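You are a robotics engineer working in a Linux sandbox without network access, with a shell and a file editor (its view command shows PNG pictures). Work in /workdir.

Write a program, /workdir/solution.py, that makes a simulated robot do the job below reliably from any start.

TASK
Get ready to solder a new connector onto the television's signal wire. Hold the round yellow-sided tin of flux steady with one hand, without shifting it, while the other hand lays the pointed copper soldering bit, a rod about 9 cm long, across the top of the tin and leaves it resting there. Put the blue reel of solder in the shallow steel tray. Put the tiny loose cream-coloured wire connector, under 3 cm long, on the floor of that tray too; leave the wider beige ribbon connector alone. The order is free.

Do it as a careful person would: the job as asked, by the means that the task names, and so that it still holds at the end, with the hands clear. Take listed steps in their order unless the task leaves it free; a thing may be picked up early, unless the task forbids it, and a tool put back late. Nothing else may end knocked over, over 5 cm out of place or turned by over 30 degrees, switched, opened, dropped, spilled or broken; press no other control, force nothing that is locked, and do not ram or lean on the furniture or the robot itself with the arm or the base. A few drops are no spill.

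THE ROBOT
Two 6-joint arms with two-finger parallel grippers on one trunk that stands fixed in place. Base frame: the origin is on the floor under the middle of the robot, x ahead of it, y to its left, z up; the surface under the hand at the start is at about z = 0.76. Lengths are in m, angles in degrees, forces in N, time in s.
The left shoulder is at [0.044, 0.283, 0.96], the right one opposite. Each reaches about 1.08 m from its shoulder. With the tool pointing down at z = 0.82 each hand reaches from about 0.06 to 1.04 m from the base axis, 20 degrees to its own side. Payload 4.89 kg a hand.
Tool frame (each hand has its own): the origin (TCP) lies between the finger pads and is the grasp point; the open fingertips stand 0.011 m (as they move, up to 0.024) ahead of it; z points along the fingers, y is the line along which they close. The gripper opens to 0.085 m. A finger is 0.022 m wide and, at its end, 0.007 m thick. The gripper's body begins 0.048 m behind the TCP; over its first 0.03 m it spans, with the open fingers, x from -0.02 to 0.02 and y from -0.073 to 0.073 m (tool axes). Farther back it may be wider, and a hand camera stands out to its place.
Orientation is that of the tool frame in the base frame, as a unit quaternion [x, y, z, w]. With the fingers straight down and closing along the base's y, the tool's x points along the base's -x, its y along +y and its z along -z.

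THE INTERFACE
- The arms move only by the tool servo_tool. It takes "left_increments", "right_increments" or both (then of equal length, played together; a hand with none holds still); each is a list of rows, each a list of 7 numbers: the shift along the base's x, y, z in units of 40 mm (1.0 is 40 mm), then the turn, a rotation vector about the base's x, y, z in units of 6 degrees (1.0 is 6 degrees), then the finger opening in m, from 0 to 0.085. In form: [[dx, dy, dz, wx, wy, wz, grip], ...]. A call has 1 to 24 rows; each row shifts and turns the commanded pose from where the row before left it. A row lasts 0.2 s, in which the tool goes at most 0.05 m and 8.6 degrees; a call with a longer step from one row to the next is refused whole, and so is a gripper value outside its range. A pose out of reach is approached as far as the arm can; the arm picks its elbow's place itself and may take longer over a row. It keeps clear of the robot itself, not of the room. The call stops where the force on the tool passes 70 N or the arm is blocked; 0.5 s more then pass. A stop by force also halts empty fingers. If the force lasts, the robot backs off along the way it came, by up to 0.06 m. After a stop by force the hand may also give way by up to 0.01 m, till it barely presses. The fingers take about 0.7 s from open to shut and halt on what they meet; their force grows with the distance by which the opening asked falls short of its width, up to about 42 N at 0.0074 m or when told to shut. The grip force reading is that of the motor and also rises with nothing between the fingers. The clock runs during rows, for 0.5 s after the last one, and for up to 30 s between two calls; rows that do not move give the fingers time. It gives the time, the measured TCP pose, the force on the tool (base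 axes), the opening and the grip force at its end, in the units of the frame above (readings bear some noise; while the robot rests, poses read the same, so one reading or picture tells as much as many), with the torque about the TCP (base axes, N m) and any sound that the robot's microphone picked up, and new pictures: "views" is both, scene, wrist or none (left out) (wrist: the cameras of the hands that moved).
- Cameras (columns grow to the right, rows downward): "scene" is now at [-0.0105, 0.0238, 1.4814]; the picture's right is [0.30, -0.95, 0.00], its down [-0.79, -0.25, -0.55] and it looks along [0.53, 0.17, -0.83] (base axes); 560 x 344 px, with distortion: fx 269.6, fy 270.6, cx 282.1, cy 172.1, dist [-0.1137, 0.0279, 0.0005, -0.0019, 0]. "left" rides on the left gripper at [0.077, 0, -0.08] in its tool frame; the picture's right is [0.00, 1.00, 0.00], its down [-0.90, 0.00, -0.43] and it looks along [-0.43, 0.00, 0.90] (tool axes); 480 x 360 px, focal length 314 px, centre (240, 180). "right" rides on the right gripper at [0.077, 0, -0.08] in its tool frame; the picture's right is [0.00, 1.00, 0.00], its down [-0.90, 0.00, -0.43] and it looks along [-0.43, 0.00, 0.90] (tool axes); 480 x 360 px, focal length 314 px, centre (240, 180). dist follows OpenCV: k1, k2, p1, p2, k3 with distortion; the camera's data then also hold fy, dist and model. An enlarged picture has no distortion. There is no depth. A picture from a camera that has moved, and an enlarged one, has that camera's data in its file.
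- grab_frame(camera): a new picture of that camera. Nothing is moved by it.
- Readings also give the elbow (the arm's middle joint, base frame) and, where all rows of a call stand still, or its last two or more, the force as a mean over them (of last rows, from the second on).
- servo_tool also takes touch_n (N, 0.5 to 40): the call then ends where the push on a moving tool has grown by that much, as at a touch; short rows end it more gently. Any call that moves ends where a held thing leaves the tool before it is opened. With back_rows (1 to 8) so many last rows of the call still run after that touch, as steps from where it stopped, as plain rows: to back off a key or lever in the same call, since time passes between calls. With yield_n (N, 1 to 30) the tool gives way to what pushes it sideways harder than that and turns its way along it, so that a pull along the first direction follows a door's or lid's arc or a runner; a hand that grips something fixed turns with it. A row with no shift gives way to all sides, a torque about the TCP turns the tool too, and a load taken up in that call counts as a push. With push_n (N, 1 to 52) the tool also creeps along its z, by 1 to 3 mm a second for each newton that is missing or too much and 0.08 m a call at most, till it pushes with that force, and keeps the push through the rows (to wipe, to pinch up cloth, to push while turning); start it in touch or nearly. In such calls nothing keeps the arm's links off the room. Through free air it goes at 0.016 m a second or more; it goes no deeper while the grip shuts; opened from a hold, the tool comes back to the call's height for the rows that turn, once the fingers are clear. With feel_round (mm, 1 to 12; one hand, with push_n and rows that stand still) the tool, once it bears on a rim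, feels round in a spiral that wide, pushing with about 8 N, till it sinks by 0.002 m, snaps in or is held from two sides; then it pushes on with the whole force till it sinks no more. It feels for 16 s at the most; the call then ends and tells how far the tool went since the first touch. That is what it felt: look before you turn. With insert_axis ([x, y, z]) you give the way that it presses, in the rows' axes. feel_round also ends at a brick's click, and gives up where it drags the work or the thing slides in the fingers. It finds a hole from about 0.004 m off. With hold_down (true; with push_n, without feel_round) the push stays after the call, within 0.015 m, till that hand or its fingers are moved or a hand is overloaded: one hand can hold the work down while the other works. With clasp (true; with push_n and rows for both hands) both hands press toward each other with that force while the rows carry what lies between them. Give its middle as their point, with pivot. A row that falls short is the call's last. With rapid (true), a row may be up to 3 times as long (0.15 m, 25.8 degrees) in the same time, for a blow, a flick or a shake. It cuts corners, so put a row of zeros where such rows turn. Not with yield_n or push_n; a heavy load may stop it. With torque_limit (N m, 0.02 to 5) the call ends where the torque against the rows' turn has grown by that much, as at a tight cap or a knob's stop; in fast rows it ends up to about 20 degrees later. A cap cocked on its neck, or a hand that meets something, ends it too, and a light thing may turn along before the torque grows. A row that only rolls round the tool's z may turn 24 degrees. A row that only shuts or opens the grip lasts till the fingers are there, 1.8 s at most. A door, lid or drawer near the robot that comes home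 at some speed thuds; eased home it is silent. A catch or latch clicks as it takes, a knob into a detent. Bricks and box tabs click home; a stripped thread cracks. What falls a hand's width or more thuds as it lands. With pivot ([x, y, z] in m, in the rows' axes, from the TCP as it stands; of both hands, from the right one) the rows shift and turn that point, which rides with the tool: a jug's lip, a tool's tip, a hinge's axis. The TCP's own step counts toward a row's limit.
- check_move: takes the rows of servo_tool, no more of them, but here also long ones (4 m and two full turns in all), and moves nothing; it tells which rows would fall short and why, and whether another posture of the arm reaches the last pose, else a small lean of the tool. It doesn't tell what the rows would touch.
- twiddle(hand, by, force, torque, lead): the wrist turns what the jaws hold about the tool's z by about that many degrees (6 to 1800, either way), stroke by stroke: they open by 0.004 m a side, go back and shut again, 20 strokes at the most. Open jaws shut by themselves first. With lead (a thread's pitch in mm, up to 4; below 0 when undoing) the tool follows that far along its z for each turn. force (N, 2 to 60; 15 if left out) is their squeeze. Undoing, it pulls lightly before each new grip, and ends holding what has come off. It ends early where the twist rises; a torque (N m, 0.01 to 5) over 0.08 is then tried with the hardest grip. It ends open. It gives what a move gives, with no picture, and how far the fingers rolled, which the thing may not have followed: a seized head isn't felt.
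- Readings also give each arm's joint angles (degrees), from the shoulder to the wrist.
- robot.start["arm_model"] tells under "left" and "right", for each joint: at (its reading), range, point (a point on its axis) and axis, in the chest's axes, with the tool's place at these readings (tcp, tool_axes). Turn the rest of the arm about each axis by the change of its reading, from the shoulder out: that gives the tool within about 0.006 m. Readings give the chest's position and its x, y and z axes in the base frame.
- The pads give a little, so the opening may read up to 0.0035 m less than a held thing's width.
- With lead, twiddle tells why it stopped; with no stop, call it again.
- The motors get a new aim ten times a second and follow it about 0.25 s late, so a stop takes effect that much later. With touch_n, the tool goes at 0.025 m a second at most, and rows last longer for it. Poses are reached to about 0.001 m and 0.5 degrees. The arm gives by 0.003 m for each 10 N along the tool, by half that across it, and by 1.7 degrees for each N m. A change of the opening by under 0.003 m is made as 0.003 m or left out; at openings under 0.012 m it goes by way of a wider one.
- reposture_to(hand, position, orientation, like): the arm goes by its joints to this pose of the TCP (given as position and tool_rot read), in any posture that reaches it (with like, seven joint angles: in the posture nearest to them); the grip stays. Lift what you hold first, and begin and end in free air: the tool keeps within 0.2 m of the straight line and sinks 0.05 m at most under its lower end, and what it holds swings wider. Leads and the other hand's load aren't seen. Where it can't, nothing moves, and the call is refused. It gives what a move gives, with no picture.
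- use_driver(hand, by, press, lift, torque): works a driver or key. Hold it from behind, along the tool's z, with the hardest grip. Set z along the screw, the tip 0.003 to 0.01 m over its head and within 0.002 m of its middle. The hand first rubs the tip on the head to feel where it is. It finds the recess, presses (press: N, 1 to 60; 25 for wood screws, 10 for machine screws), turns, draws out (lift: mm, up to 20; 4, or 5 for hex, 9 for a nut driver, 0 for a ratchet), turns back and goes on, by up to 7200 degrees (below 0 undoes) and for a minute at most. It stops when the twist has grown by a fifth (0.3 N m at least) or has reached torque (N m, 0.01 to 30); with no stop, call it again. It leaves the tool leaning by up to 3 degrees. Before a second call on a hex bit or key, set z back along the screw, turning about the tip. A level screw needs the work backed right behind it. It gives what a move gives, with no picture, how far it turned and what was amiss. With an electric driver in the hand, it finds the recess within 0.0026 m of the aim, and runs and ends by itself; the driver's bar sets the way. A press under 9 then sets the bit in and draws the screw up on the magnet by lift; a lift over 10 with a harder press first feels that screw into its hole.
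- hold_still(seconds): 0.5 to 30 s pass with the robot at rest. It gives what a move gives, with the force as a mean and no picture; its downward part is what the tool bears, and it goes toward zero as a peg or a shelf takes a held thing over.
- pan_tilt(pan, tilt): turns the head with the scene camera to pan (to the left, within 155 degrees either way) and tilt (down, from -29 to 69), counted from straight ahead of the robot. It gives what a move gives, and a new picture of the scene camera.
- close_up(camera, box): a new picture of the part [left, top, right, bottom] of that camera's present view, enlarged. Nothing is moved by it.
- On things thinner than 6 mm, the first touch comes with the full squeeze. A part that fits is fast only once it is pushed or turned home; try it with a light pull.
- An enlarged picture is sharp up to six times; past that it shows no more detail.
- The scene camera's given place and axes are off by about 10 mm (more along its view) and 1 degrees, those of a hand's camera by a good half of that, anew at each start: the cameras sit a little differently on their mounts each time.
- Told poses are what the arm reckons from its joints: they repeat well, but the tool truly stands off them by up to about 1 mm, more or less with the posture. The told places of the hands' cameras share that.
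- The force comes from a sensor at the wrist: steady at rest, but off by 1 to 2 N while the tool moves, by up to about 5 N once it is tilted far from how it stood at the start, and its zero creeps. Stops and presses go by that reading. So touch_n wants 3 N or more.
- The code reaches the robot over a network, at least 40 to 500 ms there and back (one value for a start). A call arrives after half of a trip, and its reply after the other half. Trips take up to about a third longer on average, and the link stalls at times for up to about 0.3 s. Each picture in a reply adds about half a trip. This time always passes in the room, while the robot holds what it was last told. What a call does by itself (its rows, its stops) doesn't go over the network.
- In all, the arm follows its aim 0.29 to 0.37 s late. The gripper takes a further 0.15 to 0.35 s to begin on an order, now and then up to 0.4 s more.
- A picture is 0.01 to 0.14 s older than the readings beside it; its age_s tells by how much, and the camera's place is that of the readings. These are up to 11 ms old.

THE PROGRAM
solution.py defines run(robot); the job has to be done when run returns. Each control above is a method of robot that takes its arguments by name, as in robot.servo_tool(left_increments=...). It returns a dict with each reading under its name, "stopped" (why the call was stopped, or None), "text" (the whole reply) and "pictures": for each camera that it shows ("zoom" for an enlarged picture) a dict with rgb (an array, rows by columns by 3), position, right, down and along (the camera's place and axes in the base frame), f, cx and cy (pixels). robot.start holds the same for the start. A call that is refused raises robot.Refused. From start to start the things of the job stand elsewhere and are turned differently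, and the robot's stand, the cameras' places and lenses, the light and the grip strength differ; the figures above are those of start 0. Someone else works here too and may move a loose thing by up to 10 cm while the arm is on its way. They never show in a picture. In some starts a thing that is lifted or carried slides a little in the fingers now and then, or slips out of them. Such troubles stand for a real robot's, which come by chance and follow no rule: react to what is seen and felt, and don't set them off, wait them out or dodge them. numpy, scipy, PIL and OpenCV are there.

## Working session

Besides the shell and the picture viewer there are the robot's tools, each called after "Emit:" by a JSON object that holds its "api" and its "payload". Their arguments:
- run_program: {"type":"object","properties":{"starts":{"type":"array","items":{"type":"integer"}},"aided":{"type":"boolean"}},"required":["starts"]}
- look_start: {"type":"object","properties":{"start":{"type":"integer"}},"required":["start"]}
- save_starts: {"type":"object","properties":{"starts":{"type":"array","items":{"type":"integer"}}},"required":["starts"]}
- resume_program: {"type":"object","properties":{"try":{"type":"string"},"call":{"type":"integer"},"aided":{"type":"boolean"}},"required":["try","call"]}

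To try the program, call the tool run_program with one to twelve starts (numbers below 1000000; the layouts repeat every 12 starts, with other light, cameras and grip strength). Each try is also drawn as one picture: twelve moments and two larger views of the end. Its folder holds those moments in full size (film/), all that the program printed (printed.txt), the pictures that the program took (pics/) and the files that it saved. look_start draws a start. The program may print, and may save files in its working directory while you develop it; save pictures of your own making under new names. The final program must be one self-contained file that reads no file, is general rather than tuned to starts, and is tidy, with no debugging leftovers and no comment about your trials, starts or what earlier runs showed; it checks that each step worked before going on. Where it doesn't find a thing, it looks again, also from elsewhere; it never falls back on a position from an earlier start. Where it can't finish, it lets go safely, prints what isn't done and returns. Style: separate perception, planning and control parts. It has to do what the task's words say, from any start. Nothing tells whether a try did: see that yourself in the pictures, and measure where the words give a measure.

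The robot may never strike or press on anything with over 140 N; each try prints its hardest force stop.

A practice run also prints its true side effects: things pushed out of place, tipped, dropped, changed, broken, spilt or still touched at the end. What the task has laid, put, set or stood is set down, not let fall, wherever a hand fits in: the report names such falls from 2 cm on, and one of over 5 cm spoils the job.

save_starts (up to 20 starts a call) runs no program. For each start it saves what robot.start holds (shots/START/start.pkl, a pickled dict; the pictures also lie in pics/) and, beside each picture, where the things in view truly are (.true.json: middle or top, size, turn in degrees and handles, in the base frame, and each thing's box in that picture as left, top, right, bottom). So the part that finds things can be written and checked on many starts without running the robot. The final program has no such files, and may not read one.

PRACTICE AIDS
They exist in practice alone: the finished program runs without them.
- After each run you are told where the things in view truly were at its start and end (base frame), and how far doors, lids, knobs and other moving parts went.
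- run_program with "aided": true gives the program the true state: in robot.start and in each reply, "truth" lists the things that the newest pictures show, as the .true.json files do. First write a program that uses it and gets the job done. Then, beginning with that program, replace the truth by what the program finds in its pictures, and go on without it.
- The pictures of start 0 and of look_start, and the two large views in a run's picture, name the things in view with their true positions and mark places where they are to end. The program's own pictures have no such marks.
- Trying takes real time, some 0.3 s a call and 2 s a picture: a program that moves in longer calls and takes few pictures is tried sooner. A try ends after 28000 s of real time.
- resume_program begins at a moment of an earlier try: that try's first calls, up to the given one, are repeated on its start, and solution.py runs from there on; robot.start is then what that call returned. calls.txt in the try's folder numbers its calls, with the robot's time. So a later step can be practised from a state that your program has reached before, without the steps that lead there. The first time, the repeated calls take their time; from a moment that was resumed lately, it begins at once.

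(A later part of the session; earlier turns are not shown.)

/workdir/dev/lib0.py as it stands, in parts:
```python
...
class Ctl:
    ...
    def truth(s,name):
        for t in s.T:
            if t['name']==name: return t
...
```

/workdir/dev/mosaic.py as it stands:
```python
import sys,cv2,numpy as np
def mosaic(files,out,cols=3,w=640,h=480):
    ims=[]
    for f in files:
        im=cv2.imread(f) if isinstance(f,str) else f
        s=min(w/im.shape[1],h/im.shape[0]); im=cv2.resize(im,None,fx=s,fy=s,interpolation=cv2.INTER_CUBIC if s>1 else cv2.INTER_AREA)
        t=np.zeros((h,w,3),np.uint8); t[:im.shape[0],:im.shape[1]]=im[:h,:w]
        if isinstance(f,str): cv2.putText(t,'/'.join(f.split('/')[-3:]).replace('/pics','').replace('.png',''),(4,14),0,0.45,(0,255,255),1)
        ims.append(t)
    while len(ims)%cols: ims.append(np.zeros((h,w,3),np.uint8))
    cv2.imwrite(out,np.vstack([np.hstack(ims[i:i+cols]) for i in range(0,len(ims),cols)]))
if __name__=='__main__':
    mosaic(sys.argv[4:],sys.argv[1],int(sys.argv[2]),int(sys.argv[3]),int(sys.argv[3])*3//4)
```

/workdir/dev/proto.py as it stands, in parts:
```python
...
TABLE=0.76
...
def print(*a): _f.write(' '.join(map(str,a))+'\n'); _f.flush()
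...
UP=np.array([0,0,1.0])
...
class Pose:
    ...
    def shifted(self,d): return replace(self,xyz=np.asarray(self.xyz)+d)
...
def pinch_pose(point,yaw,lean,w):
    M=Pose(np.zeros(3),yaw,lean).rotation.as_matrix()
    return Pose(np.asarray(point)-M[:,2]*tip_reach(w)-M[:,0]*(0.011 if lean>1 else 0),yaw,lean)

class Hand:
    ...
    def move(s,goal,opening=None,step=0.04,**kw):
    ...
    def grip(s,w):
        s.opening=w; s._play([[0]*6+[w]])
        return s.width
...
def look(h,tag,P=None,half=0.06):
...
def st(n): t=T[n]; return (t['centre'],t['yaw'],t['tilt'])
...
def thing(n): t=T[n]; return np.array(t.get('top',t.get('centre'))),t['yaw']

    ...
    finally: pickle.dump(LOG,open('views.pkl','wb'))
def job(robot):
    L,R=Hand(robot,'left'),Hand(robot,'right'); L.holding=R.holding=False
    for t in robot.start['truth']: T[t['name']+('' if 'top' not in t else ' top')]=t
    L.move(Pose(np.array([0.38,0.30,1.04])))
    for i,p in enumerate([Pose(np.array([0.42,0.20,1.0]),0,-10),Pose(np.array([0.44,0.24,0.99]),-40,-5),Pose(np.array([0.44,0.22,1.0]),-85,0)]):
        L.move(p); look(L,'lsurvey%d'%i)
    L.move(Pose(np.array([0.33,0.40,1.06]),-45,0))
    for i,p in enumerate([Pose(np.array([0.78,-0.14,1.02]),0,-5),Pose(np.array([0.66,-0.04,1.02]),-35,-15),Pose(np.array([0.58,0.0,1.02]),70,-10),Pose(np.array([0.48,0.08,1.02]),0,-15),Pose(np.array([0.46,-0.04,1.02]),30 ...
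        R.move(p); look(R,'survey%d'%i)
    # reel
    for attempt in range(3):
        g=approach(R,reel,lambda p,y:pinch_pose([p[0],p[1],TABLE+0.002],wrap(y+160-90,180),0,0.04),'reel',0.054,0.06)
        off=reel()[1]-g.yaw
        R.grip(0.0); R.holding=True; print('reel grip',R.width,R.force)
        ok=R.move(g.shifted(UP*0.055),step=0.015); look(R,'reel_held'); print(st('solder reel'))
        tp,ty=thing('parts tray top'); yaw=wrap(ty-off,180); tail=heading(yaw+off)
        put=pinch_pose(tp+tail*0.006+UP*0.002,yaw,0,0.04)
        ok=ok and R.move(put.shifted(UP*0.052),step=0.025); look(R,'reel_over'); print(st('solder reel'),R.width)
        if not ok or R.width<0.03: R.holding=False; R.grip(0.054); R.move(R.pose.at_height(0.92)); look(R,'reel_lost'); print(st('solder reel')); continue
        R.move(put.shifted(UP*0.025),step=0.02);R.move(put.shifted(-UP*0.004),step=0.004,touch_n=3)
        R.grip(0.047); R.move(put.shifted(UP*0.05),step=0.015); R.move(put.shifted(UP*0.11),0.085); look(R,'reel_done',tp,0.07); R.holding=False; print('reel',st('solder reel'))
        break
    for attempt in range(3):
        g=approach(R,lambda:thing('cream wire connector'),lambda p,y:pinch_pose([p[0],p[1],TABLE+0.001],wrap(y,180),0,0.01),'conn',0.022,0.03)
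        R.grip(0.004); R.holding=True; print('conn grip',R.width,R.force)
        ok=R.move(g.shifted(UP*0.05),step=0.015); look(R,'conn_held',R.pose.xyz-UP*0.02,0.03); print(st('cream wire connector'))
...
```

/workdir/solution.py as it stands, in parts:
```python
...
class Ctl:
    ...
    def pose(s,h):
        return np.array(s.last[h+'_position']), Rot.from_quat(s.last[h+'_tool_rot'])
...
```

```bash
cd /workdir; python3 - <<'E'
s=open('dev/proto.py').read()
s=s[:s.index('def job(robot):')]+'''
def job(robot):
    L,R=Hand(robot,'left'),Hand(robot,'right'); L.holding=R.holding=True
    for t in robot.start['truth']: T[t['name']+('' if 'top' not in t else ' top')]=t
    L.move(Pose(np.array([0.38,0.30,1.04])))
    R.move(Pose(np.array([0.5,-0.35,1.05])))
    L.move(Pose(np.array([0.42,0.2,0.98]),-90,0)); look(L,'a')
    p,_=thing('copper soldering bit'); c,_=thing('flux tin')
    g=pinch_pose([p[0],p[1],TABLE+0.001],-90,0,0.01)
    L.move(g.shifted(UP*0.03),0.028); L.move(g,step=0.005); L.grip(0); L.move(g.shifted(UP*0.05))
    for yaw in (0,-25,20):
        put=pinch_pose([c[0],c[1],c[2]+0.0095],yaw,0,0.01)
        L.move(put.shifted(UP*0.03)); L.move(put.shifted(UP*0.001),step=0.004); look(L,'b'); print(yaw,'held',st('copper soldering bit'),st('flux tin'))
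        L.grip(0.06)
        for s in (0.5,2,10):
            robot.hold_still(seconds=s); look(L,'c'); print(s,st('copper soldering bit'),st('flux tin'))
        L.grip(0); L.move(put.shifted(UP*0.03))
'''
open('solution.py','w').write(s)
E
```

```text
(no output)
```

Emit:
{"api": "run_program", "payload": {"starts": [6], "aided": true}}

```text
start 6: the program ran to its end; ended at 91 s after 44 calls; force stops 0; side effects: none; picture: runs/010_start6/film.png
truly, at the start (base frame, m): flux tin middle [0.559, 0.038, 0.77], turned 67.0 degrees; copper soldering bit middle [0.46, 0.118, 0.765], turned -90.0 degrees; solder reel middle [0.72, -0.012, 0.773], turned -96.0 degrees; parts tray top [0.86, -0.22, 0.763], turned -95.0 degrees; neck board harness middle [0.566, 0.292, 0.874]; anode lead middle [0.683, 0.27, 0.897]; yoke harness middle [0.652, 0.317, 0.867]; TV main board middle [0.647, 0.244, 0.807], turned -57.0 degrees; ribbon connector middle [0.591, 0.129, 0.769], turned -13.0 degrees; pink high-voltage wire middle [0.597, 0.11, 0.766]; red speaker wire middle [0.544, 0.437, 0.781]; opened television middle [0.644, 0.358, 0.926], turned -57.0 degrees; white signal wire middle [0.562, 0.039, 0.765]; iron rest middle [0.73, -0.335, 0.782], turned -2.0 degrees; tester switch middle [0.687, -0.185, 0.795], turned to -10.0 degrees (shut -10.0, open 10.0); AV line tester middle [0.7, -0.22, 0.777], turned -86.0 degrees
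truly, at the end (base frame, m): flux tin middle [0.559, 0.038, 0.77], turned 67.0 degrees; copper soldering bit middle [0.462, 0.116, 0.765], turned -99.0 degrees; solder reel middle [0.72, -0.012, 0.773], turned -96.0 degrees; parts tray top [0.86, -0.22, 0.763], turned -95.0 degrees; cream wire connector middle [0.571, -0.041, 0.763], turned 150.0 degrees; white signal wire middle [0.562, 0.039, 0.765]; pink high-voltage wire middle [0.597, 0.11, 0.766]; ribbon connector middle [0.591, 0.129, 0.769], turned -13.0 degrees; resistor middle [0.506, -0.07, 0.761], turned 20.0 degrees; screw middle [0.552, -0.09, 0.762], turned -175.0 degrees; AV jack board middle [0.443, -0.062, 0.772], turned -7.0 degrees; screw middle [0.5, -0.11, 0.762], turned -165.0 degrees; screw middle [0.587, -0.131, 0.762], turned -120.0 degrees; disc capacitor middle [0.527, -0.137, 0.762], turned -140.0 degrees; brass wool tip cleaner middle [0.66, -0.115, 0.773], turned -90.0 degrees; screw middle [0.503, -0.141, 0.762], turned 165.0 degrees
truly, parts that move: tester switch turns from -10 (shut) to 10 (open) degrees: -10 at the start, -10 to -10 on the way, -10 at the end; near socket switch turns from -10 (shut) to 10 (open) degrees: -10 at the start, -10 to -10 on the way, -10 at the end; bench drawer slides from 0 (shut) to 330 (open) mm: 216 at the start, 216 to 216 on the way, 216 at the end
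```

```bash
cd /workdir; cat $(ls -d runs/*|tail -1)/log.txt | cut -c1-150
```

```text
  stop left stopped in row 2 (left hand): the held thing left the tool; the commanded pose is now the measured one
0 held ([0.462, 0.116, 0.765], -99.0, 120) ([0.559, 0.038, 0.77], 67.0, 4)
0.5 ([0.462, 0.116, 0.765], -99.0, 120) ([0.559, 0.038, 0.77], 67.0, 4)
2 ([0.462, 0.116, 0.765], -99.0, 120) ([0.559, 0.038, 0.77], 67.0, 4)
10 ([0.462, 0.116, 0.765], -99.0, 120) ([0.559, 0.038, 0.77], 67.0, 4)
-25 held ([0.462, 0.116, 0.765], -99.0, 120) ([0.559, 0.038, 0.77], 67.0, 4)
0.5 ([0.462, 0.116, 0.765], -99.0, 120) ([0.559, 0.038, 0.77], 67.0, 4)
2 ([0.462, 0.116, 0.765], -99.0, 120) ([0.559, 0.038, 0.77], 67.0, 4)
10 ([0.462, 0.116, 0.765], -99.0, 120) ([0.559, 0.038, 0.77], 67.0, 4)
20 held ([0.462, 0.116, 0.765], -99.0, 120) ([0.559, 0.038, 0.77], 67.0, 4)
0.5 ([0.462, 0.116, 0.765], -99.0, 120) ([0.559, 0.038, 0.77], 67.0, 4)
2 ([0.462, 0.116, 0.765], -99.0, 120) ([0.559, 0.038, 0.77], 67.0, 4)
10 ([0.462, 0.116, 0.765], -99.0, 120) ([0.559, 0.038, 0.77], 67.0, 4)
```

Emit:
{"api": "run_program", "payload": {"starts": [18], "aided": true}}

```text
start 18: the program ran to its end; ended at 83 s after 44 calls; force stops 0; side effects: copper bit is still touched; picture: runs/011_start18/film.png
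truly, at the start (base frame, m): flux tin middle [0.559, 0.038, 0.77], turned 67.0 degrees; copper soldering bit middle [0.46, 0.118, 0.765], turned -90.0 degrees; solder reel middle [0.72, -0.012, 0.773], turned -96.0 degrees; parts tray top [0.86, -0.22, 0.763], turned -95.0 degrees; anode lead middle [0.683, 0.27, 0.897]; yoke harness middle [0.652, 0.317, 0.867]; opened television middle [0.644, 0.358, 0.926], turned -57.0 degrees; neck board harness middle [0.566, 0.292, 0.874]; TV main board middle [0.647, 0.244, 0.807], turned -57.0 degrees; far socket switch middle [0.505, -0.377, 0.798], turned to -10.0 degrees (shut -10.0, open 10.0); black plug adapter middle [0.449, -0.386, 0.812], turned -30.0 degrees; middle socket switch middle [0.467, -0.355, 0.798], turned to -10.0 degrees (shut -10.0, open 10.0); heat sink middle [0.566, -0.326, 0.775], turned -40.0 degrees; orange iron plug middle [0.416, -0.36, 0.808], turned -30.0 degrees; soldering iron middle [0.5, -0.329, 0.773], turned -33.0 degrees; extension board middle [0.457, -0.372, 0.778], turned -30.0 degrees
truly, at the end (base frame, m): flux tin middle [0.559, 0.037, 0.77], turned 68.0 degrees; copper soldering bit middle [0.557, 0.038, 0.81], turned 20.0 degrees; solder reel middle [0.72, -0.012, 0.773], turned -96.0 degrees; parts tray top [0.86, -0.22, 0.763], turned -95.0 degrees; cream wire connector middle [0.571, -0.041, 0.763], turned 150.0 degrees; white signal wire middle [0.562, 0.039, 0.765]; pink high-voltage wire middle [0.597, 0.11, 0.766]; ribbon connector middle [0.591, 0.129, 0.769], turned -13.0 degrees; screw middle [0.552, -0.09, 0.762], turned -175.0 degrees; AV jack board middle [0.443, -0.062, 0.772], turned -7.0 degrees; screw middle [0.587, -0.131, 0.762], turned -120.0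 degrees; disc capacitor middle [0.527, -0.137, 0.762], turned -140.0 degrees; brass wool tip cleaner middle [0.66, -0.115, 0.773], turned -90.0 degrees; screw middle [0.503, -0.141, 0.762], turned 165.0 degrees; screw middle [0.521, -0.165, 0.762], turned -170.0 degrees; bench drawer middle [0.394, 0.055, 0.662], slid to 0.216 (shut 0.0, open 0.33)
truly, parts that move: far socket switch turns from -10 (shut) to 10 (open) degrees: -10 at the start, -10 to -10 on the way, -10 at the end; middle socket switch turns from -10 (shut) to 10 (open) degrees: -10 at the start, -10 to -10 on the way, -10 at the end; red slider slides from 0 (shut) to 12 (open) mm: -0 at the start, -0 to -0 on the way, -0 at the end; bench drawer slides from 0 (shut) to 330 (open) mm: 216 at the start, 216 to 216 on the way, 216 at the end
```

```bash
cd /workdir; cat $(ls -d runs/*|tail -1)/log.txt | cut -c1-150
```

```text
0 held ([0.557, 0.038, 0.784], 0.0, 0) ([0.559, 0.038, 0.77], 67.0, 4)
0.5 ([0.557, 0.039, 0.782], 0.0, 4) ([0.559, 0.038, 0.77], 67.0, 4)
2 ([0.557, 0.039, 0.782], 0.0, 4) ([0.559, 0.038, 0.77], 67.0, 4)
10 ([0.557, 0.039, 0.782], 0.0, 4) ([0.559, 0.038, 0.77], 67.0, 4)
-25 held ([0.557, 0.038, 0.783], -25.0, 4) ([0.559, 0.038, 0.77], 67.0, 4)
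0.5 ([0.556, 0.038, 0.782], -24.0, 4) ([0.559, 0.037, 0.77], 67.0, 4)
2 ([0.556, 0.038, 0.782], -24.0, 4) ([0.559, 0.037, 0.77], 67.0, 4)
10 ([0.556, 0.038, 0.782], -24.0, 4) ([0.559, 0.037, 0.77], 67.0, 4)
20 held ([0.556, 0.037, 0.783], 20.0, 3) ([0.559, 0.037, 0.77], 67.0, 1)
0.5 ([0.557, 0.039, 0.782], 20.0, 4) ([0.558, 0.037, 0.77], 67.0, 4)
2 ([0.557, 0.039, 0.782], 20.0, 4) ([0.558, 0.037, 0.77], 67.0, 4)
10 ([0.557, 0.039, 0.782], 20.0, 4) ([0.558, 0.037, 0.77], 67.0, 4)
```

```bash
cd /workdir
mkdir -p src; cat > src/a_geometry.py <<'E'
"""Get a repair bench ready for soldering.

The reel of solder and the cream connector go into the steel tray. Then the right hand holds
the tin of flux while the left hand lays the copper bit across it.

The file has five parts: geometry, perception, planning, control and the job itself.
Lengths are in metres and angles in degrees, in the robot's base frame.
"""
import itertools
import math
from dataclasses import dataclass, replace

import cv2
import numpy as np
from scipy import ndimage
from scipy.optimize import least_squares, minimize
from scipy.spatial.transform import Rotation

# ======================================================================================
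# Geometry: sizes of the things and of the hand
# ======================================================================================

BENCH = 0.76
UP = np.array([0.0, 0.0, 1.0])

REEL_RADIUS, REEL_HOLE, REEL_HEIGHT = 0.020, 0.0088, 0.026
REEL_TAIL = np.array([[0.010, 0.0183], [0.0254, 0.0202], [0.049, 0.0171]])
REEL_TAIL_HEIGHT = 0.020
CONNECTOR_LENGTH, CONNECTOR_WIDTH, CONNECTOR_HEIGHT = 0.026, 0.009, 0.007
CONNECTOR_SLOTS, CONNECTOR_PITCH = 6, 0.0038
TIN_RADIUS, TIN_HEIGHT = 0.0275, 0.016
BIT_LENGTH, BIT_RADIUS = 0.093, 0.0052
TRAY_LENGTH, TRAY_WIDTH, TRAY_CORNER, TRAY_FLOOR, TRAY_RIM = 0.118, 0.078, 0.009, 0.003, 0.020

WIDE_OPEN = 0.085
FINGER_HALF_WIDTH = 0.011
CAMERA_PLACE = np.array([0.077, 0.0, -0.08])
CAMERA_TILT = 25.5


def heading(degrees):
    """The level unit vector at this angle from the base's x."""
    return np.array([math.cos(math.radians(degrees)), math.sin(math.radians(degrees)), 0.0])


def wrap(angle, period=360.0):
    return (angle + period / 2) % period - period / 2


def at_height(point, z):
    return np.array([point[0], point[1], z])


def level_distance(a, b):
    return math.hypot(a[0] - b[0], a[1] - b[1])


def laid_out(points, origin, yaw):
    """Flat points of a thing's own frame, set at the origin and turned by the yaw."""
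    points = np.asarray(points)
    return origin + points[..., :1] * heading(yaw) + points[..., 1:2] * heading(yaw + 90)


def tip_reach(opening):
    """How far the fingertips stand ahead of the TCP; they swing forward as they shut."""
    link = 0.057
    return 0.0237 - (link - math.sqrt(link ** 2 - (opening / 2 - 0.006) ** 2))


def hand_boxes(opening):
    """The hand as boxes (low corner, high corner) in the tool frame."""
    tip, half = tip_reach(opening), opening / 2
    finger = [((-0.011, half, tip - 0.037), (0.011, half + 0.007, tip)),
              ((-0.011, half + 0.007, tip - 0.037), (0.011, half + 0.014, tip - 0.006)),
              ((-0.014, half, tip - 0.058), (0.014, half + 0.027, tip - 0.040))]
    mirrored = [((lo[0], -hi[1], lo[2]), (hi[0], -lo[1], hi[2])) for lo, hi in finger]
    body = [((-0.020, -0.073, -0.103), (0.020, 0.073, tip - 0.058)),
            ((-0.038, -0.038, -0.290), (0.038, 0.038, -0.103)),
            ((-0.054, -0.017, -0.119), (-0.031, 0.017, -0.083)),
            ((0.038, -0.022, -0.120), (0.104, 0.022, -0.085))]
    return np.array(finger + mirrored + body)


@dataclass(frozen=True)
class Pose:
    """A tool pose. The fingers point down, and by `lean` toward the heading `yaw`; they close
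    level and square to that heading. The camera rides on the side away from the heading."""
    xyz: np.ndarray
    yaw: float = 0.0
    lean: float = 0.0

    @property
    def rotation(self):
        return Rotation.from_euler("ZY", [self.yaw, 180.0 - self.lean], degrees=True)

    @property
    def axes(self):
        return self.rotation.as_matrix()

    def shifted(self, shift):
        return replace(self, xyz=self.xyz + shift)

    def raised_to(self, z):
        return replace(self, xyz=at_height(self.xyz, max(z, self.xyz[2])))

    def to_base(self, points):
        return self.xyz + np.asarray(points) @ self.axes.T

    def to_tool(self, points):
        return (np.asarray(points) - self.xyz) @ self.axes


@dataclass(frozen=True)
class Thing:
    """Where a thing is: the middle of its underside, and its turn."""
    foot: np.ndarray
    yaw: float = 0.0
    score: float = 0.0
E
cat > src/b_views.py <<'E'


# ======================================================================================
# Perception: pictures, plan views and the cameras' true mounts
# ======================================================================================

@dataclass(frozen=True)
class Grid:
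    """A level raster in the base frame: rows run along x, columns along y."""
    x0: float
    y0: float
    rows: int
    columns: int
    cell: float

    @classmethod
    def around(cls, point, radius, cell):
        count = int(round(radius / cell))
        return cls(point[0] - count * cell, point[1] - count * cell, 2 * count + 1, 2 * count + 1, cell)

    def point(self, row, column, z):
        return np.stack(np.broadcast_arrays(self.x0 + row * self.cell, self.y0 + column * self.cell, z), axis=-1)

    def index(self, points):
        points = np.asarray(points)
        return (points[..., 0] - self.x0) / self.cell, (points[..., 1] - self.y0) / self.cell

    def points(self, z):
        return self.point(*np.indices((self.rows, self.columns)), z)


class Mount:
    """How a hand's camera truly sits: a shift and a turn from its told place, in its own axes."""

    def __init__(self):
        self.error = np.zeros(6)


class View:
    """One picture of a hand's camera, with the pixels that the hand itself hides."""

    def __init__(self, picture, mount, pose, opening):
        self.rgb = np.ascontiguousarray(picture["rgb"], dtype=np.float32)
        self.mount = mount
        self.told_place = np.array(picture["position"], dtype=float)
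        self.told_axes = np.column_stack([picture["right"], picture["down"], picture["along"]])
        self.f, self.centre = picture["f"], np.array([picture["cx"], picture["cy"]]) - 0.5
        self.clear = self._clear_of_hand(pose, opening)

    def _clear_of_hand(self, pose, opening):
        clear = np.full(self.rgb.shape[:2], 255, np.uint8)
        margin = 0.002 if self.mount.error.any() else 0.008
        for low, high in hand_boxes(opening)[:7]:
            low = np.maximum(low - margin, [-1, -1, -0.06])
            pixels = self.project(pose.to_base(list(itertools.product(*zip(low, high + margin)))))
            cv2.fillConvexPoly(clear, cv2.convexHull(pixels.round().astype(np.int32)), 0)
        return clear

    def camera(self, error=None):
        """The camera's place, and its axes (right, down, along) as columns."""
        error = self.mount.error if error is None else error
        return (self.told_place + self.told_axes @ error[:3],
                self.told_axes @ Rotation.from_rotvec(error[3:]).as_matrix())

    def project(self, points):
        place, axes = self.camera()
        local = (np.asarray(points) - place) @ axes
        return self.centre + self.f * local[..., :2] / np.maximum(local[..., 2:], 1e-3)

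    def ground(self, pixels, z, error=None):
        """Where the rays of these pixels meet the level plane at height z."""
        place, axes = self.camera(error)
        flat = (np.asarray(pixels) - self.centre) / self.f
        rays = flat @ axes[:, :2].T + axes[:, 2]
        return place + rays * ((z - place[2]) / rays[..., 2:])

    def pixel_size(self, point):
        """The length that one pixel spans at this point."""
        place, axes = self.camera()
        return float((np.asarray(point) - place) @ axes[:, 2]) / self.f

    def sample(self, points, image=None):
        """The picture's values at an array (rows, columns, 3) of points, and which are in view."""
        pixels = self.project(points).astype(np.float32)
        values = cv2.remap(self.rgb if image is None else image, pixels, None, cv2.INTER_LINEAR,
                           borderMode=cv2.BORDER_REPLICATE)
        return values, cv2.remap(self.clear, pixels, None, cv2.INTER_NEAREST) > 0

    def shows(self, points):
        """The share of these points that is in view."""
        return float(self.sample(np.reshape(points, (1, -1, 3)), self.clear)[1].mean())

    def plan(self, grid, z):
        """The picture as seen from straight above, true to scale at height z, and its valid cells."""
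        fineness = grid.cell / self.pixel_size(grid.point(grid.rows / 2, grid.columns / 2, z))
        image = cv2.GaussianBlur(self.rgb, (0, 0), 0.4 * fineness) if fineness > 1.5 else self.rgb
        return self.sample(grid.points(z), image)


def blurred(image, sigma):
    return cv2.GaussianBlur(image, (0, 0), sigma)


def brightness(rgb):
    return np.log(rgb.mean(axis=-1) + 8.0)


def grain(rgb, fine, coarse):
    """The fine texture of a picture, free of light and shade."""
    light = brightness(rgb)
    return blurred(light, fine) - blurred(light, coarse)


WORK_AREA = Grid(0.28, -0.42, 780, 860, 0.001)


def parabola_peak(before, peak, after):
    return 0.5 * (before - after) / min(before - 2 * peak + after, -1e-6)


def match_patches(first, second, search):
    """Pairs of grid cells at which two plan views show the same patch of the bench."""
    (image_a, valid_a), (image_b, valid_b) = first, second
    half, reach = 14, 14 + search
    usable = (ndimage.minimum_filter(valid_a, 2 * half + 1, mode="constant")
              & ndimage.minimum_filter(valid_b, 2 * reach + 1, mode="constant"))
    pairs = []
    for row, column in np.argwhere(usable[::20, ::20]) * 20:
        patch = image_a[row - half:row + half + 1, column - half:column + half + 1]
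        window = image_b[row - reach:row + reach + 1, column - reach:column + reach + 1]
        fit = cv2.matchTemplate(window, patch, cv2.TM_CCOEFF_NORMED)
        i, j = np.unravel_index(fit.argmax(), fit.shape)
        if fit[i, j] < 0.55 or not (0 < i < 2 * search and 0 < j < 2 * search):
            continue
        pairs.append([row, column, row + i - search + parabola_peak(*fit[i - 1:i + 2, j]),
                      column + j - search + parabola_peak(*fit[i, j - 1:j + 2])])
    return np.reshape(pairs, (-1, 4))


def calibrate(views):
    """Set the cameras' mounts so that all views agree on where the bench's grain lies.
    Returns, for the least certain mount, how many matched patches agree to within a millimetre."""
    mounts = list(dict.fromkeys(view.mount for view in views))
    spread = np.tile([0.005] * 3 + [math.radians(0.6)] * 3, len(mounts))
    for search, tolerance in ((22, 0.003), (6, 0.0008), (3, 0.0004)):
        plans = [view.plan(WORK_AREA, BENCH) for view in views]
        plans = [(np.clip(grain(rgb, 1.0, 4.0), -0.06, 0.06), valid) for rgb, valid in plans]
        links = []
        for (a, plan_a), (b, plan_b) in itertools.combinations(zip(views, plans), 2):
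            cells = match_patches(plan_a, plan_b, search)
            if len(cells):
                links.append((a, a.project(WORK_AREA.point(cells[:, 0], cells[:, 1], BENCH)),
                              b, b.project(WORK_AREA.point(cells[:, 2], cells[:, 3], BENCH))))
        if not links:
            return 0

        def gaps(scaled):
            errors = dict(zip(mounts, (scaled * spread).reshape(-1, 6)))
            return [np.linalg.norm(a.ground(in_a, BENCH, errors[a.mount]) - b.ground(in_b, BENCH, errors[b.mount]),
                                   axis=1) for a, in_a, b, in_b in links]

        def misfit(scaled):
            ratio = np.concatenate(gaps(scaled)) / tolerance
            return np.sum(ratio ** 2 / (1 + ratio ** 2)) + scaled @ scaled

        start = np.concatenate([mount.error for mount in mounts]) / spread
        best = minimize(misfit, start, method="BFGS", options={"maxiter": 60, "gtol": 0.05}).x
        for mount, error in zip(mounts, (best * spread).reshape(-1, 6)):
            mount.error = error
    agreeing = [int(np.sum(gap < 0.001)) for gap in gaps(best)]
    return min(sum(count for count, (a, _, b, _) in zip(agreeing, links) if mount in (a.mount, b.mount))
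               for mount in mounts)
E
cat > dev/data.py <<'E'
import sys,glob,pickle,math,numpy as np,cv2,os,time
from scipy.spatial.transform import Rotation
ns={}
for f in sorted(glob.glob('/workdir/src/*.py')):
    exec(compile(open(f).read(),f,'exec'),globals())
def pose_of(v):
    e=Rotation.from_quat(v['quat']).as_matrix()
    return Pose(np.array(v['tcp']),math.degrees(math.atan2(-e[0,1],e[1,1])),math.degrees(math.asin(-e[2,0])))
def load(run,cal=True):
    raw=pickle.load(open(run+'/views.pkl','rb')); M={'left':Mount(),'right':Mount()}
    cf=run+'/mounts.pkl'
    if cal and os.path.exists(cf):
        for k,e in pickle.load(open(cf,'rb')).items(): M[k].error=e
    out=[]
    for v in raw:
        w=View(v['pic'],M[v['hand']],pose_of(v),v['width']); w.tag=v['tag']; w.hand=v['hand']; w.pose=pose_of(v); w.width=v['width']; w.zoom=v['zoom']
        w.truth={t['name']+(' top' if 'top' in t else ''):t for t in (v.get('truth') or [])}; out.append(w)
    return out,M
RUNS=sorted(glob.glob('/workdir/runs/00[67]_*'),key=lambda r:int(r.split('start')[1]))
def bgr(rgb): return np.clip(rgb[...,::-1],0,255).astype('u1').copy()
sys.path.insert(0,'/workdir/dev')
from mosaic import mosaic
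E
cat > dev/cal.py <<'E'
exec(open('/workdir/dev/data.py').read())
for run in RUNS:
    V,M=load(run,False); S=[v for v in V if 'survey' in v.tag]
    t=time.time(); n=calibrate(S); dt=time.time()-t
    pickle.dump({k:m.error for k,m in M.items()},open(run+'/mounts.pkl','wb'))
    e0={k:m.error.copy() for k,m in M.items()}
    for m in M.values(): m.error=np.zeros(6)
    calibrate([v for v in S if v.hand=='right']); calibrate([v for v in S if v.hand=='left'])
    f=lambda e:' '.join('%5.1f'%x for x in np.r_[e[:3]*1000,np.degrees(e[3:])])
    print(run[-7:],n,'%.1fs'%dt,'L',f(e0['left']),'R',f(e0['right']),'| solo diff L',f(M['left'].error-e0['left']),'R',f(M['right'].error-e0['right']))
E
python3 dev/cal.py
```

```text
_start1 305 5.4s L  -3.7   1.9   9.7   0.5   0.7  -0.4 R   3.0  -2.1   1.6  -0.5   0.0  -0.2 | solo diff L   1.3   1.4  -4.7   0.1  -0.1  -0.1 R  -0.1   0.0  -0.0   0.0   0.0   0.0
_start2 495 4.5s L   3.0  -0.3  -4.7   0.3   0.2  -0.4 R   3.1   2.8 -10.4   0.1   0.2   0.7 | solo diff L   0.7  -0.7   0.9  -0.1  -0.2   0.3 R   0.1   0.0   0.1  -0.0  -0.0   0.0
_start3 453 6.4s L   1.4   2.2   7.9   0.3  -0.2  -0.6 R  -6.7  -0.7   0.3  -0.4  -0.3  -0.2 | solo diff L   0.6   0.1   0.9  -0.0  -0.2   0.4 R   0.1  -0.0   0.1  -0.0  -0.0  -0.0
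_start4 307 4.1s L  -1.5   0.6  -2.2  -0.3  -0.0   0.6 R  -8.9   2.3   3.5   0.7   0.3   0.1 | solo diff L  -0.7   0.8   2.5   0.2   0.1   0.1 R   0.1  -0.0   0.0  -0.0  -0.0   0.0
_start5 452 5.5s L   1.7   2.3   3.1  -0.1   0.1  -0.4 R  -6.5   2.8  -6.4  -0.4   0.4  -0.4 | solo diff L  -0.6   0.1  -0.3   0.0   0.1  -0.3 R  -0.0   0.3  -0.1   0.1   0.0  -0.0
_start6 388 5.6s L  -1.1  -0.5  -7.4  -0.0  -0.2  -0.2 R  -2.4   2.0   0.9  -0.6   0.3  -0.2 | solo diff L  -0.9   0.5   2.1   0.1   0.1  -0.1 R  -0.0  -0.1   0.0  -0.0   0.0  -0.0
_start7 283 4.2s L  -1.0   0.5   0.2   0.5   0.6  -0.1 R   1.1   1.7 -10.7   0.1   0.3  -0.5 | solo diff L   0.5  -0.1  -1.7  -0.1  -0.1   0.2 R  -0.2   0.0  -0.1   0.0   0.0  -0.0
_start8 320 4.9s L  -0.0   1.7   7.9   0.1  -0.1   0.4 R  -8.3  -9.5  -0.9   0.2   0.2  -0.6 | solo diff L  -0.7   0.1   0.8   0.1   0.1  -0.3 R  -0.1   0.1  -0.1   0.0   0.0  -0.0
_start9 439 4.8s L  -4.5   3.3 -10.0   0.4   0.3  -0.2 R  -1.5   1.6  -5.2   0.3  -0.5   0.4 | solo diff L  -0.0   0.1  -0.3   0.0   0.0  -0.1 R   0.1  -0.1   0.1  -0.0  -0.0  -0.0
start10 561 6.1s L   4.6   6.3  -1.2  -0.2   0.2   0.3 R  -3.1   3.7   6.0  -0.2   0.3   0.2 | solo diff L   0.5   0.2  -0.8  -0.0  -0.1   0.1 R  -0.1  -0.0  -0.1  -0.0   0.0   0.0
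start11 543 5.2s L  -1.7   1.9  -3.2  -0.3  -0.6  -0.3 R   1.7  -6.3   3.1  -0.5   0.2   0.5 | solo diff L  -0.4   0.4   0.9   0.1   0.0   0.1 R   0.0  -0.1   0.1  -0.0  -0.0  -0.0
start12 450 6.2s L   3.8   1.3   2.6  -0.3   0.1  -0.3 R  -0.0  -2.3  19.5   0.2  -0.0   0.5 | solo diff L  -0.8   0.0   0.1   0.0   0.2  -0.3 R   0.1  -0.2   0.1  -0.0  -0.0  -0.0
```

```bash
cd /workdir; cat > dev/ov.py <<'E'
exec(open('/workdir/dev/data.py').read())
def draw(im,grid,P,col=(0,255,0)):
    r,c=grid.index(P)
    for a,b in zip(np.ravel(r),np.ravel(c)): cv2.circle(im,(int(round(b)),int(round(a))),0,col,-1)
def rect(l,w,n=14): 
    t=np.linspace(-1,1,n); return np.r_[np.c_[t*l/2,t*0+w/2],np.c_[t*l/2,t*0-w/2],np.c_[t*0+l/2,t*w/2],np.c_[t*0-l/2,t*w/2]]
def circ(r,n=40): a=np.linspace(0,6.283,n); return np.c_[np.cos(a),np.sin(a)]*r
if __name__=='__main__':
  ims=[]
  for run in RUNS:
    V,M=load(run); by={v.tag:v for v in V}
    for tag,name,z,rad,sh in (('conn_pre','cream wire connector',.767,.02,rect(.026,.009,6)),('tin_hover','flux tin',.777,.045,circ(.0275)),('bit_hover','copper soldering bit',.765,.055,rect(.093,.0104)),('reel_hover','solder reel',.786,.06,np.r_[circ(.02),REEL_TAIL]),('survey0','parts tray top',.78,.08,rect(.118,.078))):
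        v=by[tag]; t=v.truth[name]; c=np.array(t.get('centre',t.get('top')))
        if 'reel' in name: c=c-heading(t['yaw'])*.0145
        g=Grid.around(c,rad,rad/90); im,ok=v.plan(g,z); im=bgr(im*1.3); im[~ok]//=2
        draw(im,g,laid_out(sh,c,t['yaw'])); ims.append(im)
  mosaic(ims,'/workdir/view/m.png',10,181,181)
E
python3 dev/ov.py
```

```text
(no output)
```

View /workdir/view/m.png

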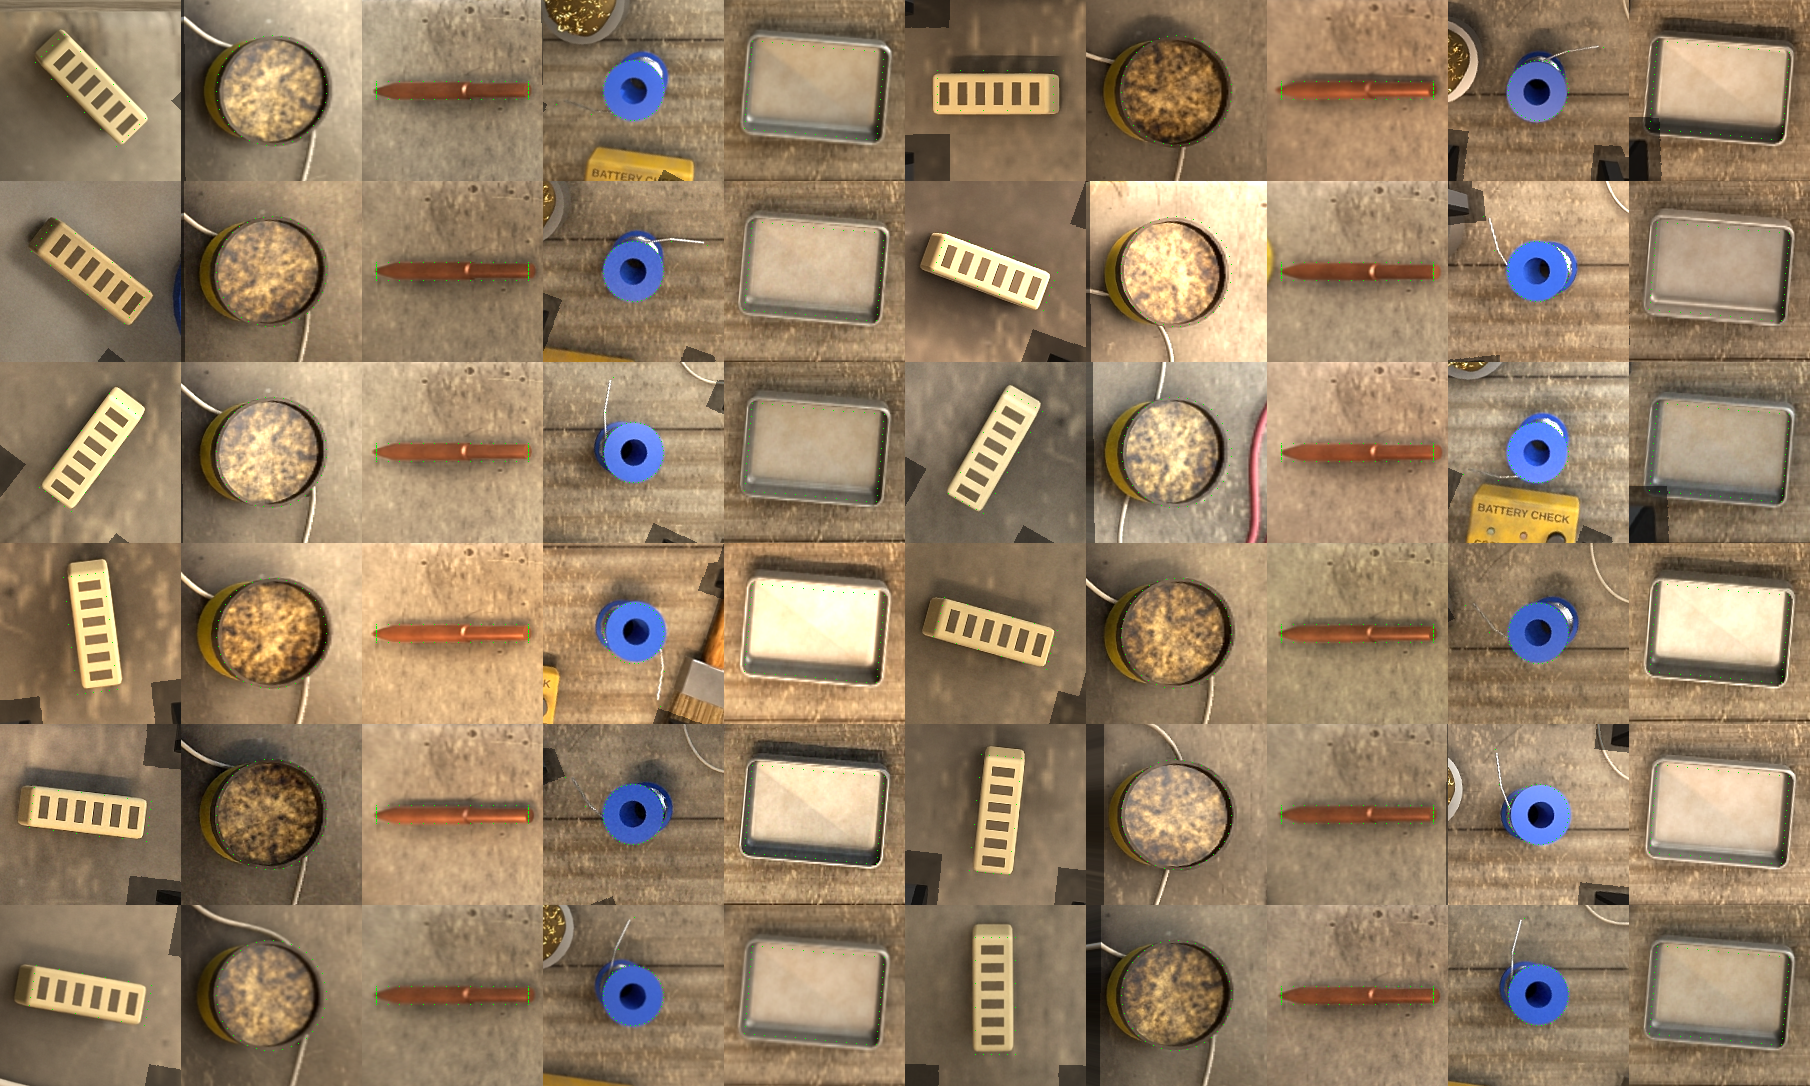

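```bash
cd /workdir; python3 - <<'E'
s=open('src/b_views.py').read()
old=s[s.index('    def sample(self'):s.index('def blurred')]
new='''    def shows(self, points):
        """The share of these points that is in view."""
        pixels = self.project(np.reshape(points, (1, -1, 3))).astype(np.float32)
        return float(np.mean(cv2.remap(self.clear, pixels, None, cv2.INTER_NEAREST) > 0))

    def plan(self, grid, z, image=None):
        """The picture as seen from straight above, true to scale at height z, and its valid cells."""
        place, axes = self.camera()
        lens = np.array([[self.f, 0, self.centre[0]], [0, self.f, self.centre[1]], [0, 0, 1]])
        steps = np.column_stack([[0, grid.cell, 0], [grid.cell, 0, 0], grid.point(0, 0, z) - place])
        warp, size = lens @ axes.T @ steps, (grid.columns, grid.rows)
        if image is None:
            fineness = grid.cell / self.pixel_size(grid.point(grid.rows / 2, grid.columns / 2, z))
            image = blurred(self.rgb, 0.4 * fineness) if 1.5 < fineness < 20 else self.rgb
        values = cv2.warpPerspective(image, warp, size, flags=cv2.INTER_LINEAR | cv2.WARP_INVERSE_MAP,
                                     borderMode=cv2.BORDER_REPLICATE)
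        valid = cv2.warpPerspective(self.clear, warp, size, flags=cv2.INTER_NEAREST | cv2.WARP_INVERSE_MAP) > 0
        depth = np.add.outer(warp[2, 1] * np.arange(grid.rows), warp[2, 0] * np.arange(grid.columns)) + warp[2, 2]
        return values, valid & (depth > 0.03)


'''
s=s.replace(old,new)
open('src/b_views.py','w').write(s)
E
cat > src/c_relief.py <<'E'


# ======================================================================================
# Perception: the relief of the bench
# ======================================================================================

RELIEF_GRID = Grid(0.28, -0.42, 520, 573, 0.0015)
RELIEF_LEVELS = np.array([0, 2, 4, 6, 8, 10, 12.5, 15, 17.5, 20, 23, 26, 29, 32, 35, 39, 43, 47, 52, 57, 62, 68,
                          74, 80, 87, 94, 101, 109, 117, 125, 133, 141, 149, 157, 165, 173]) / 1000


def stereo_features(view):
    """Fine texture and colour of a picture, in units of their usual noise."""
    logs = np.log(blurred(view.rgb, 0.8) + 12.0)
    light = logs.mean(axis=-1)
    colour = np.dstack([logs[..., 0] - logs[..., 1], logs[..., 1] - logs[..., 2]])
    return np.dstack([(light - blurred(light, 3.0)) / 0.03, colour / 0.05, light / 0.35])


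def measure_relief(views):
    """The height over the bench at each cell: the level at which the views agree best."""
    features = [stereo_features(view) for view in views]
    costs = []
    for level in RELIEF_LEVELS:
        plans = [view.plan(RELIEF_GRID, BENCH + level, image) for view, image in zip(views, features)]
        total = np.full((RELIEF_GRID.rows, RELIEF_GRID.columns), 0.25, np.float32)
        count = np.full_like(total, 0.5)
        for (i, (a, valid_a)), (j, (b, valid_b)) in itertools.combinations(enumerate(plans), 2):
            if views[i].mount is not views[j].mount:
                continue
            both = (valid_a & valid_b).astype(np.float32)
            gap = cv2.absdiff(a, b).reshape(-1, 4) @ np.full(4, 0.25, np.float32)
            total += both * np.minimum(gap.reshape(both.shape), 1.5)
            count += both
        costs.append(blurred(total / count, 1.8))
    return np.array(costs)
E
cat > dev/rel.py <<'E'
exec(open('/workdir/dev/data.py').read())
ims=[]
for run in (RUNS[3],RUNS[5]):
    V,M=load(run); S=[v for v in V if 'survey' in v.tag]
    t=time.time(); C=measure_relief(S); print(time.time()-t)
    H=RELIEF_LEVELS[(C+RELIEF_LEVELS[:,None,None]*0.5).argmin(0)]
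    P=[v.plan(RELIEF_GRID,BENCH) for v in S]
    avg=sum(a*b[...,None] for a,b in P)/np.maximum(sum(b*1. for a,b in P),1)[...,None]
    ims+=[bgr(avg),cv2.applyColorMap(np.clip(np.sqrt(H/0.12)*255,0,255).astype('u1'),cv2.COLORMAP_TURBO),cv2.applyColorMap(np.clip(C.min(0)*300,0,255).astype('u1'),cv2.COLORMAP_TURBO)]
mosaic(ims,'/workdir/view/m.png',3,573,520)
E
python3 dev/rel.py
```

```text
3.739096164703369
3.4117915630340576
```

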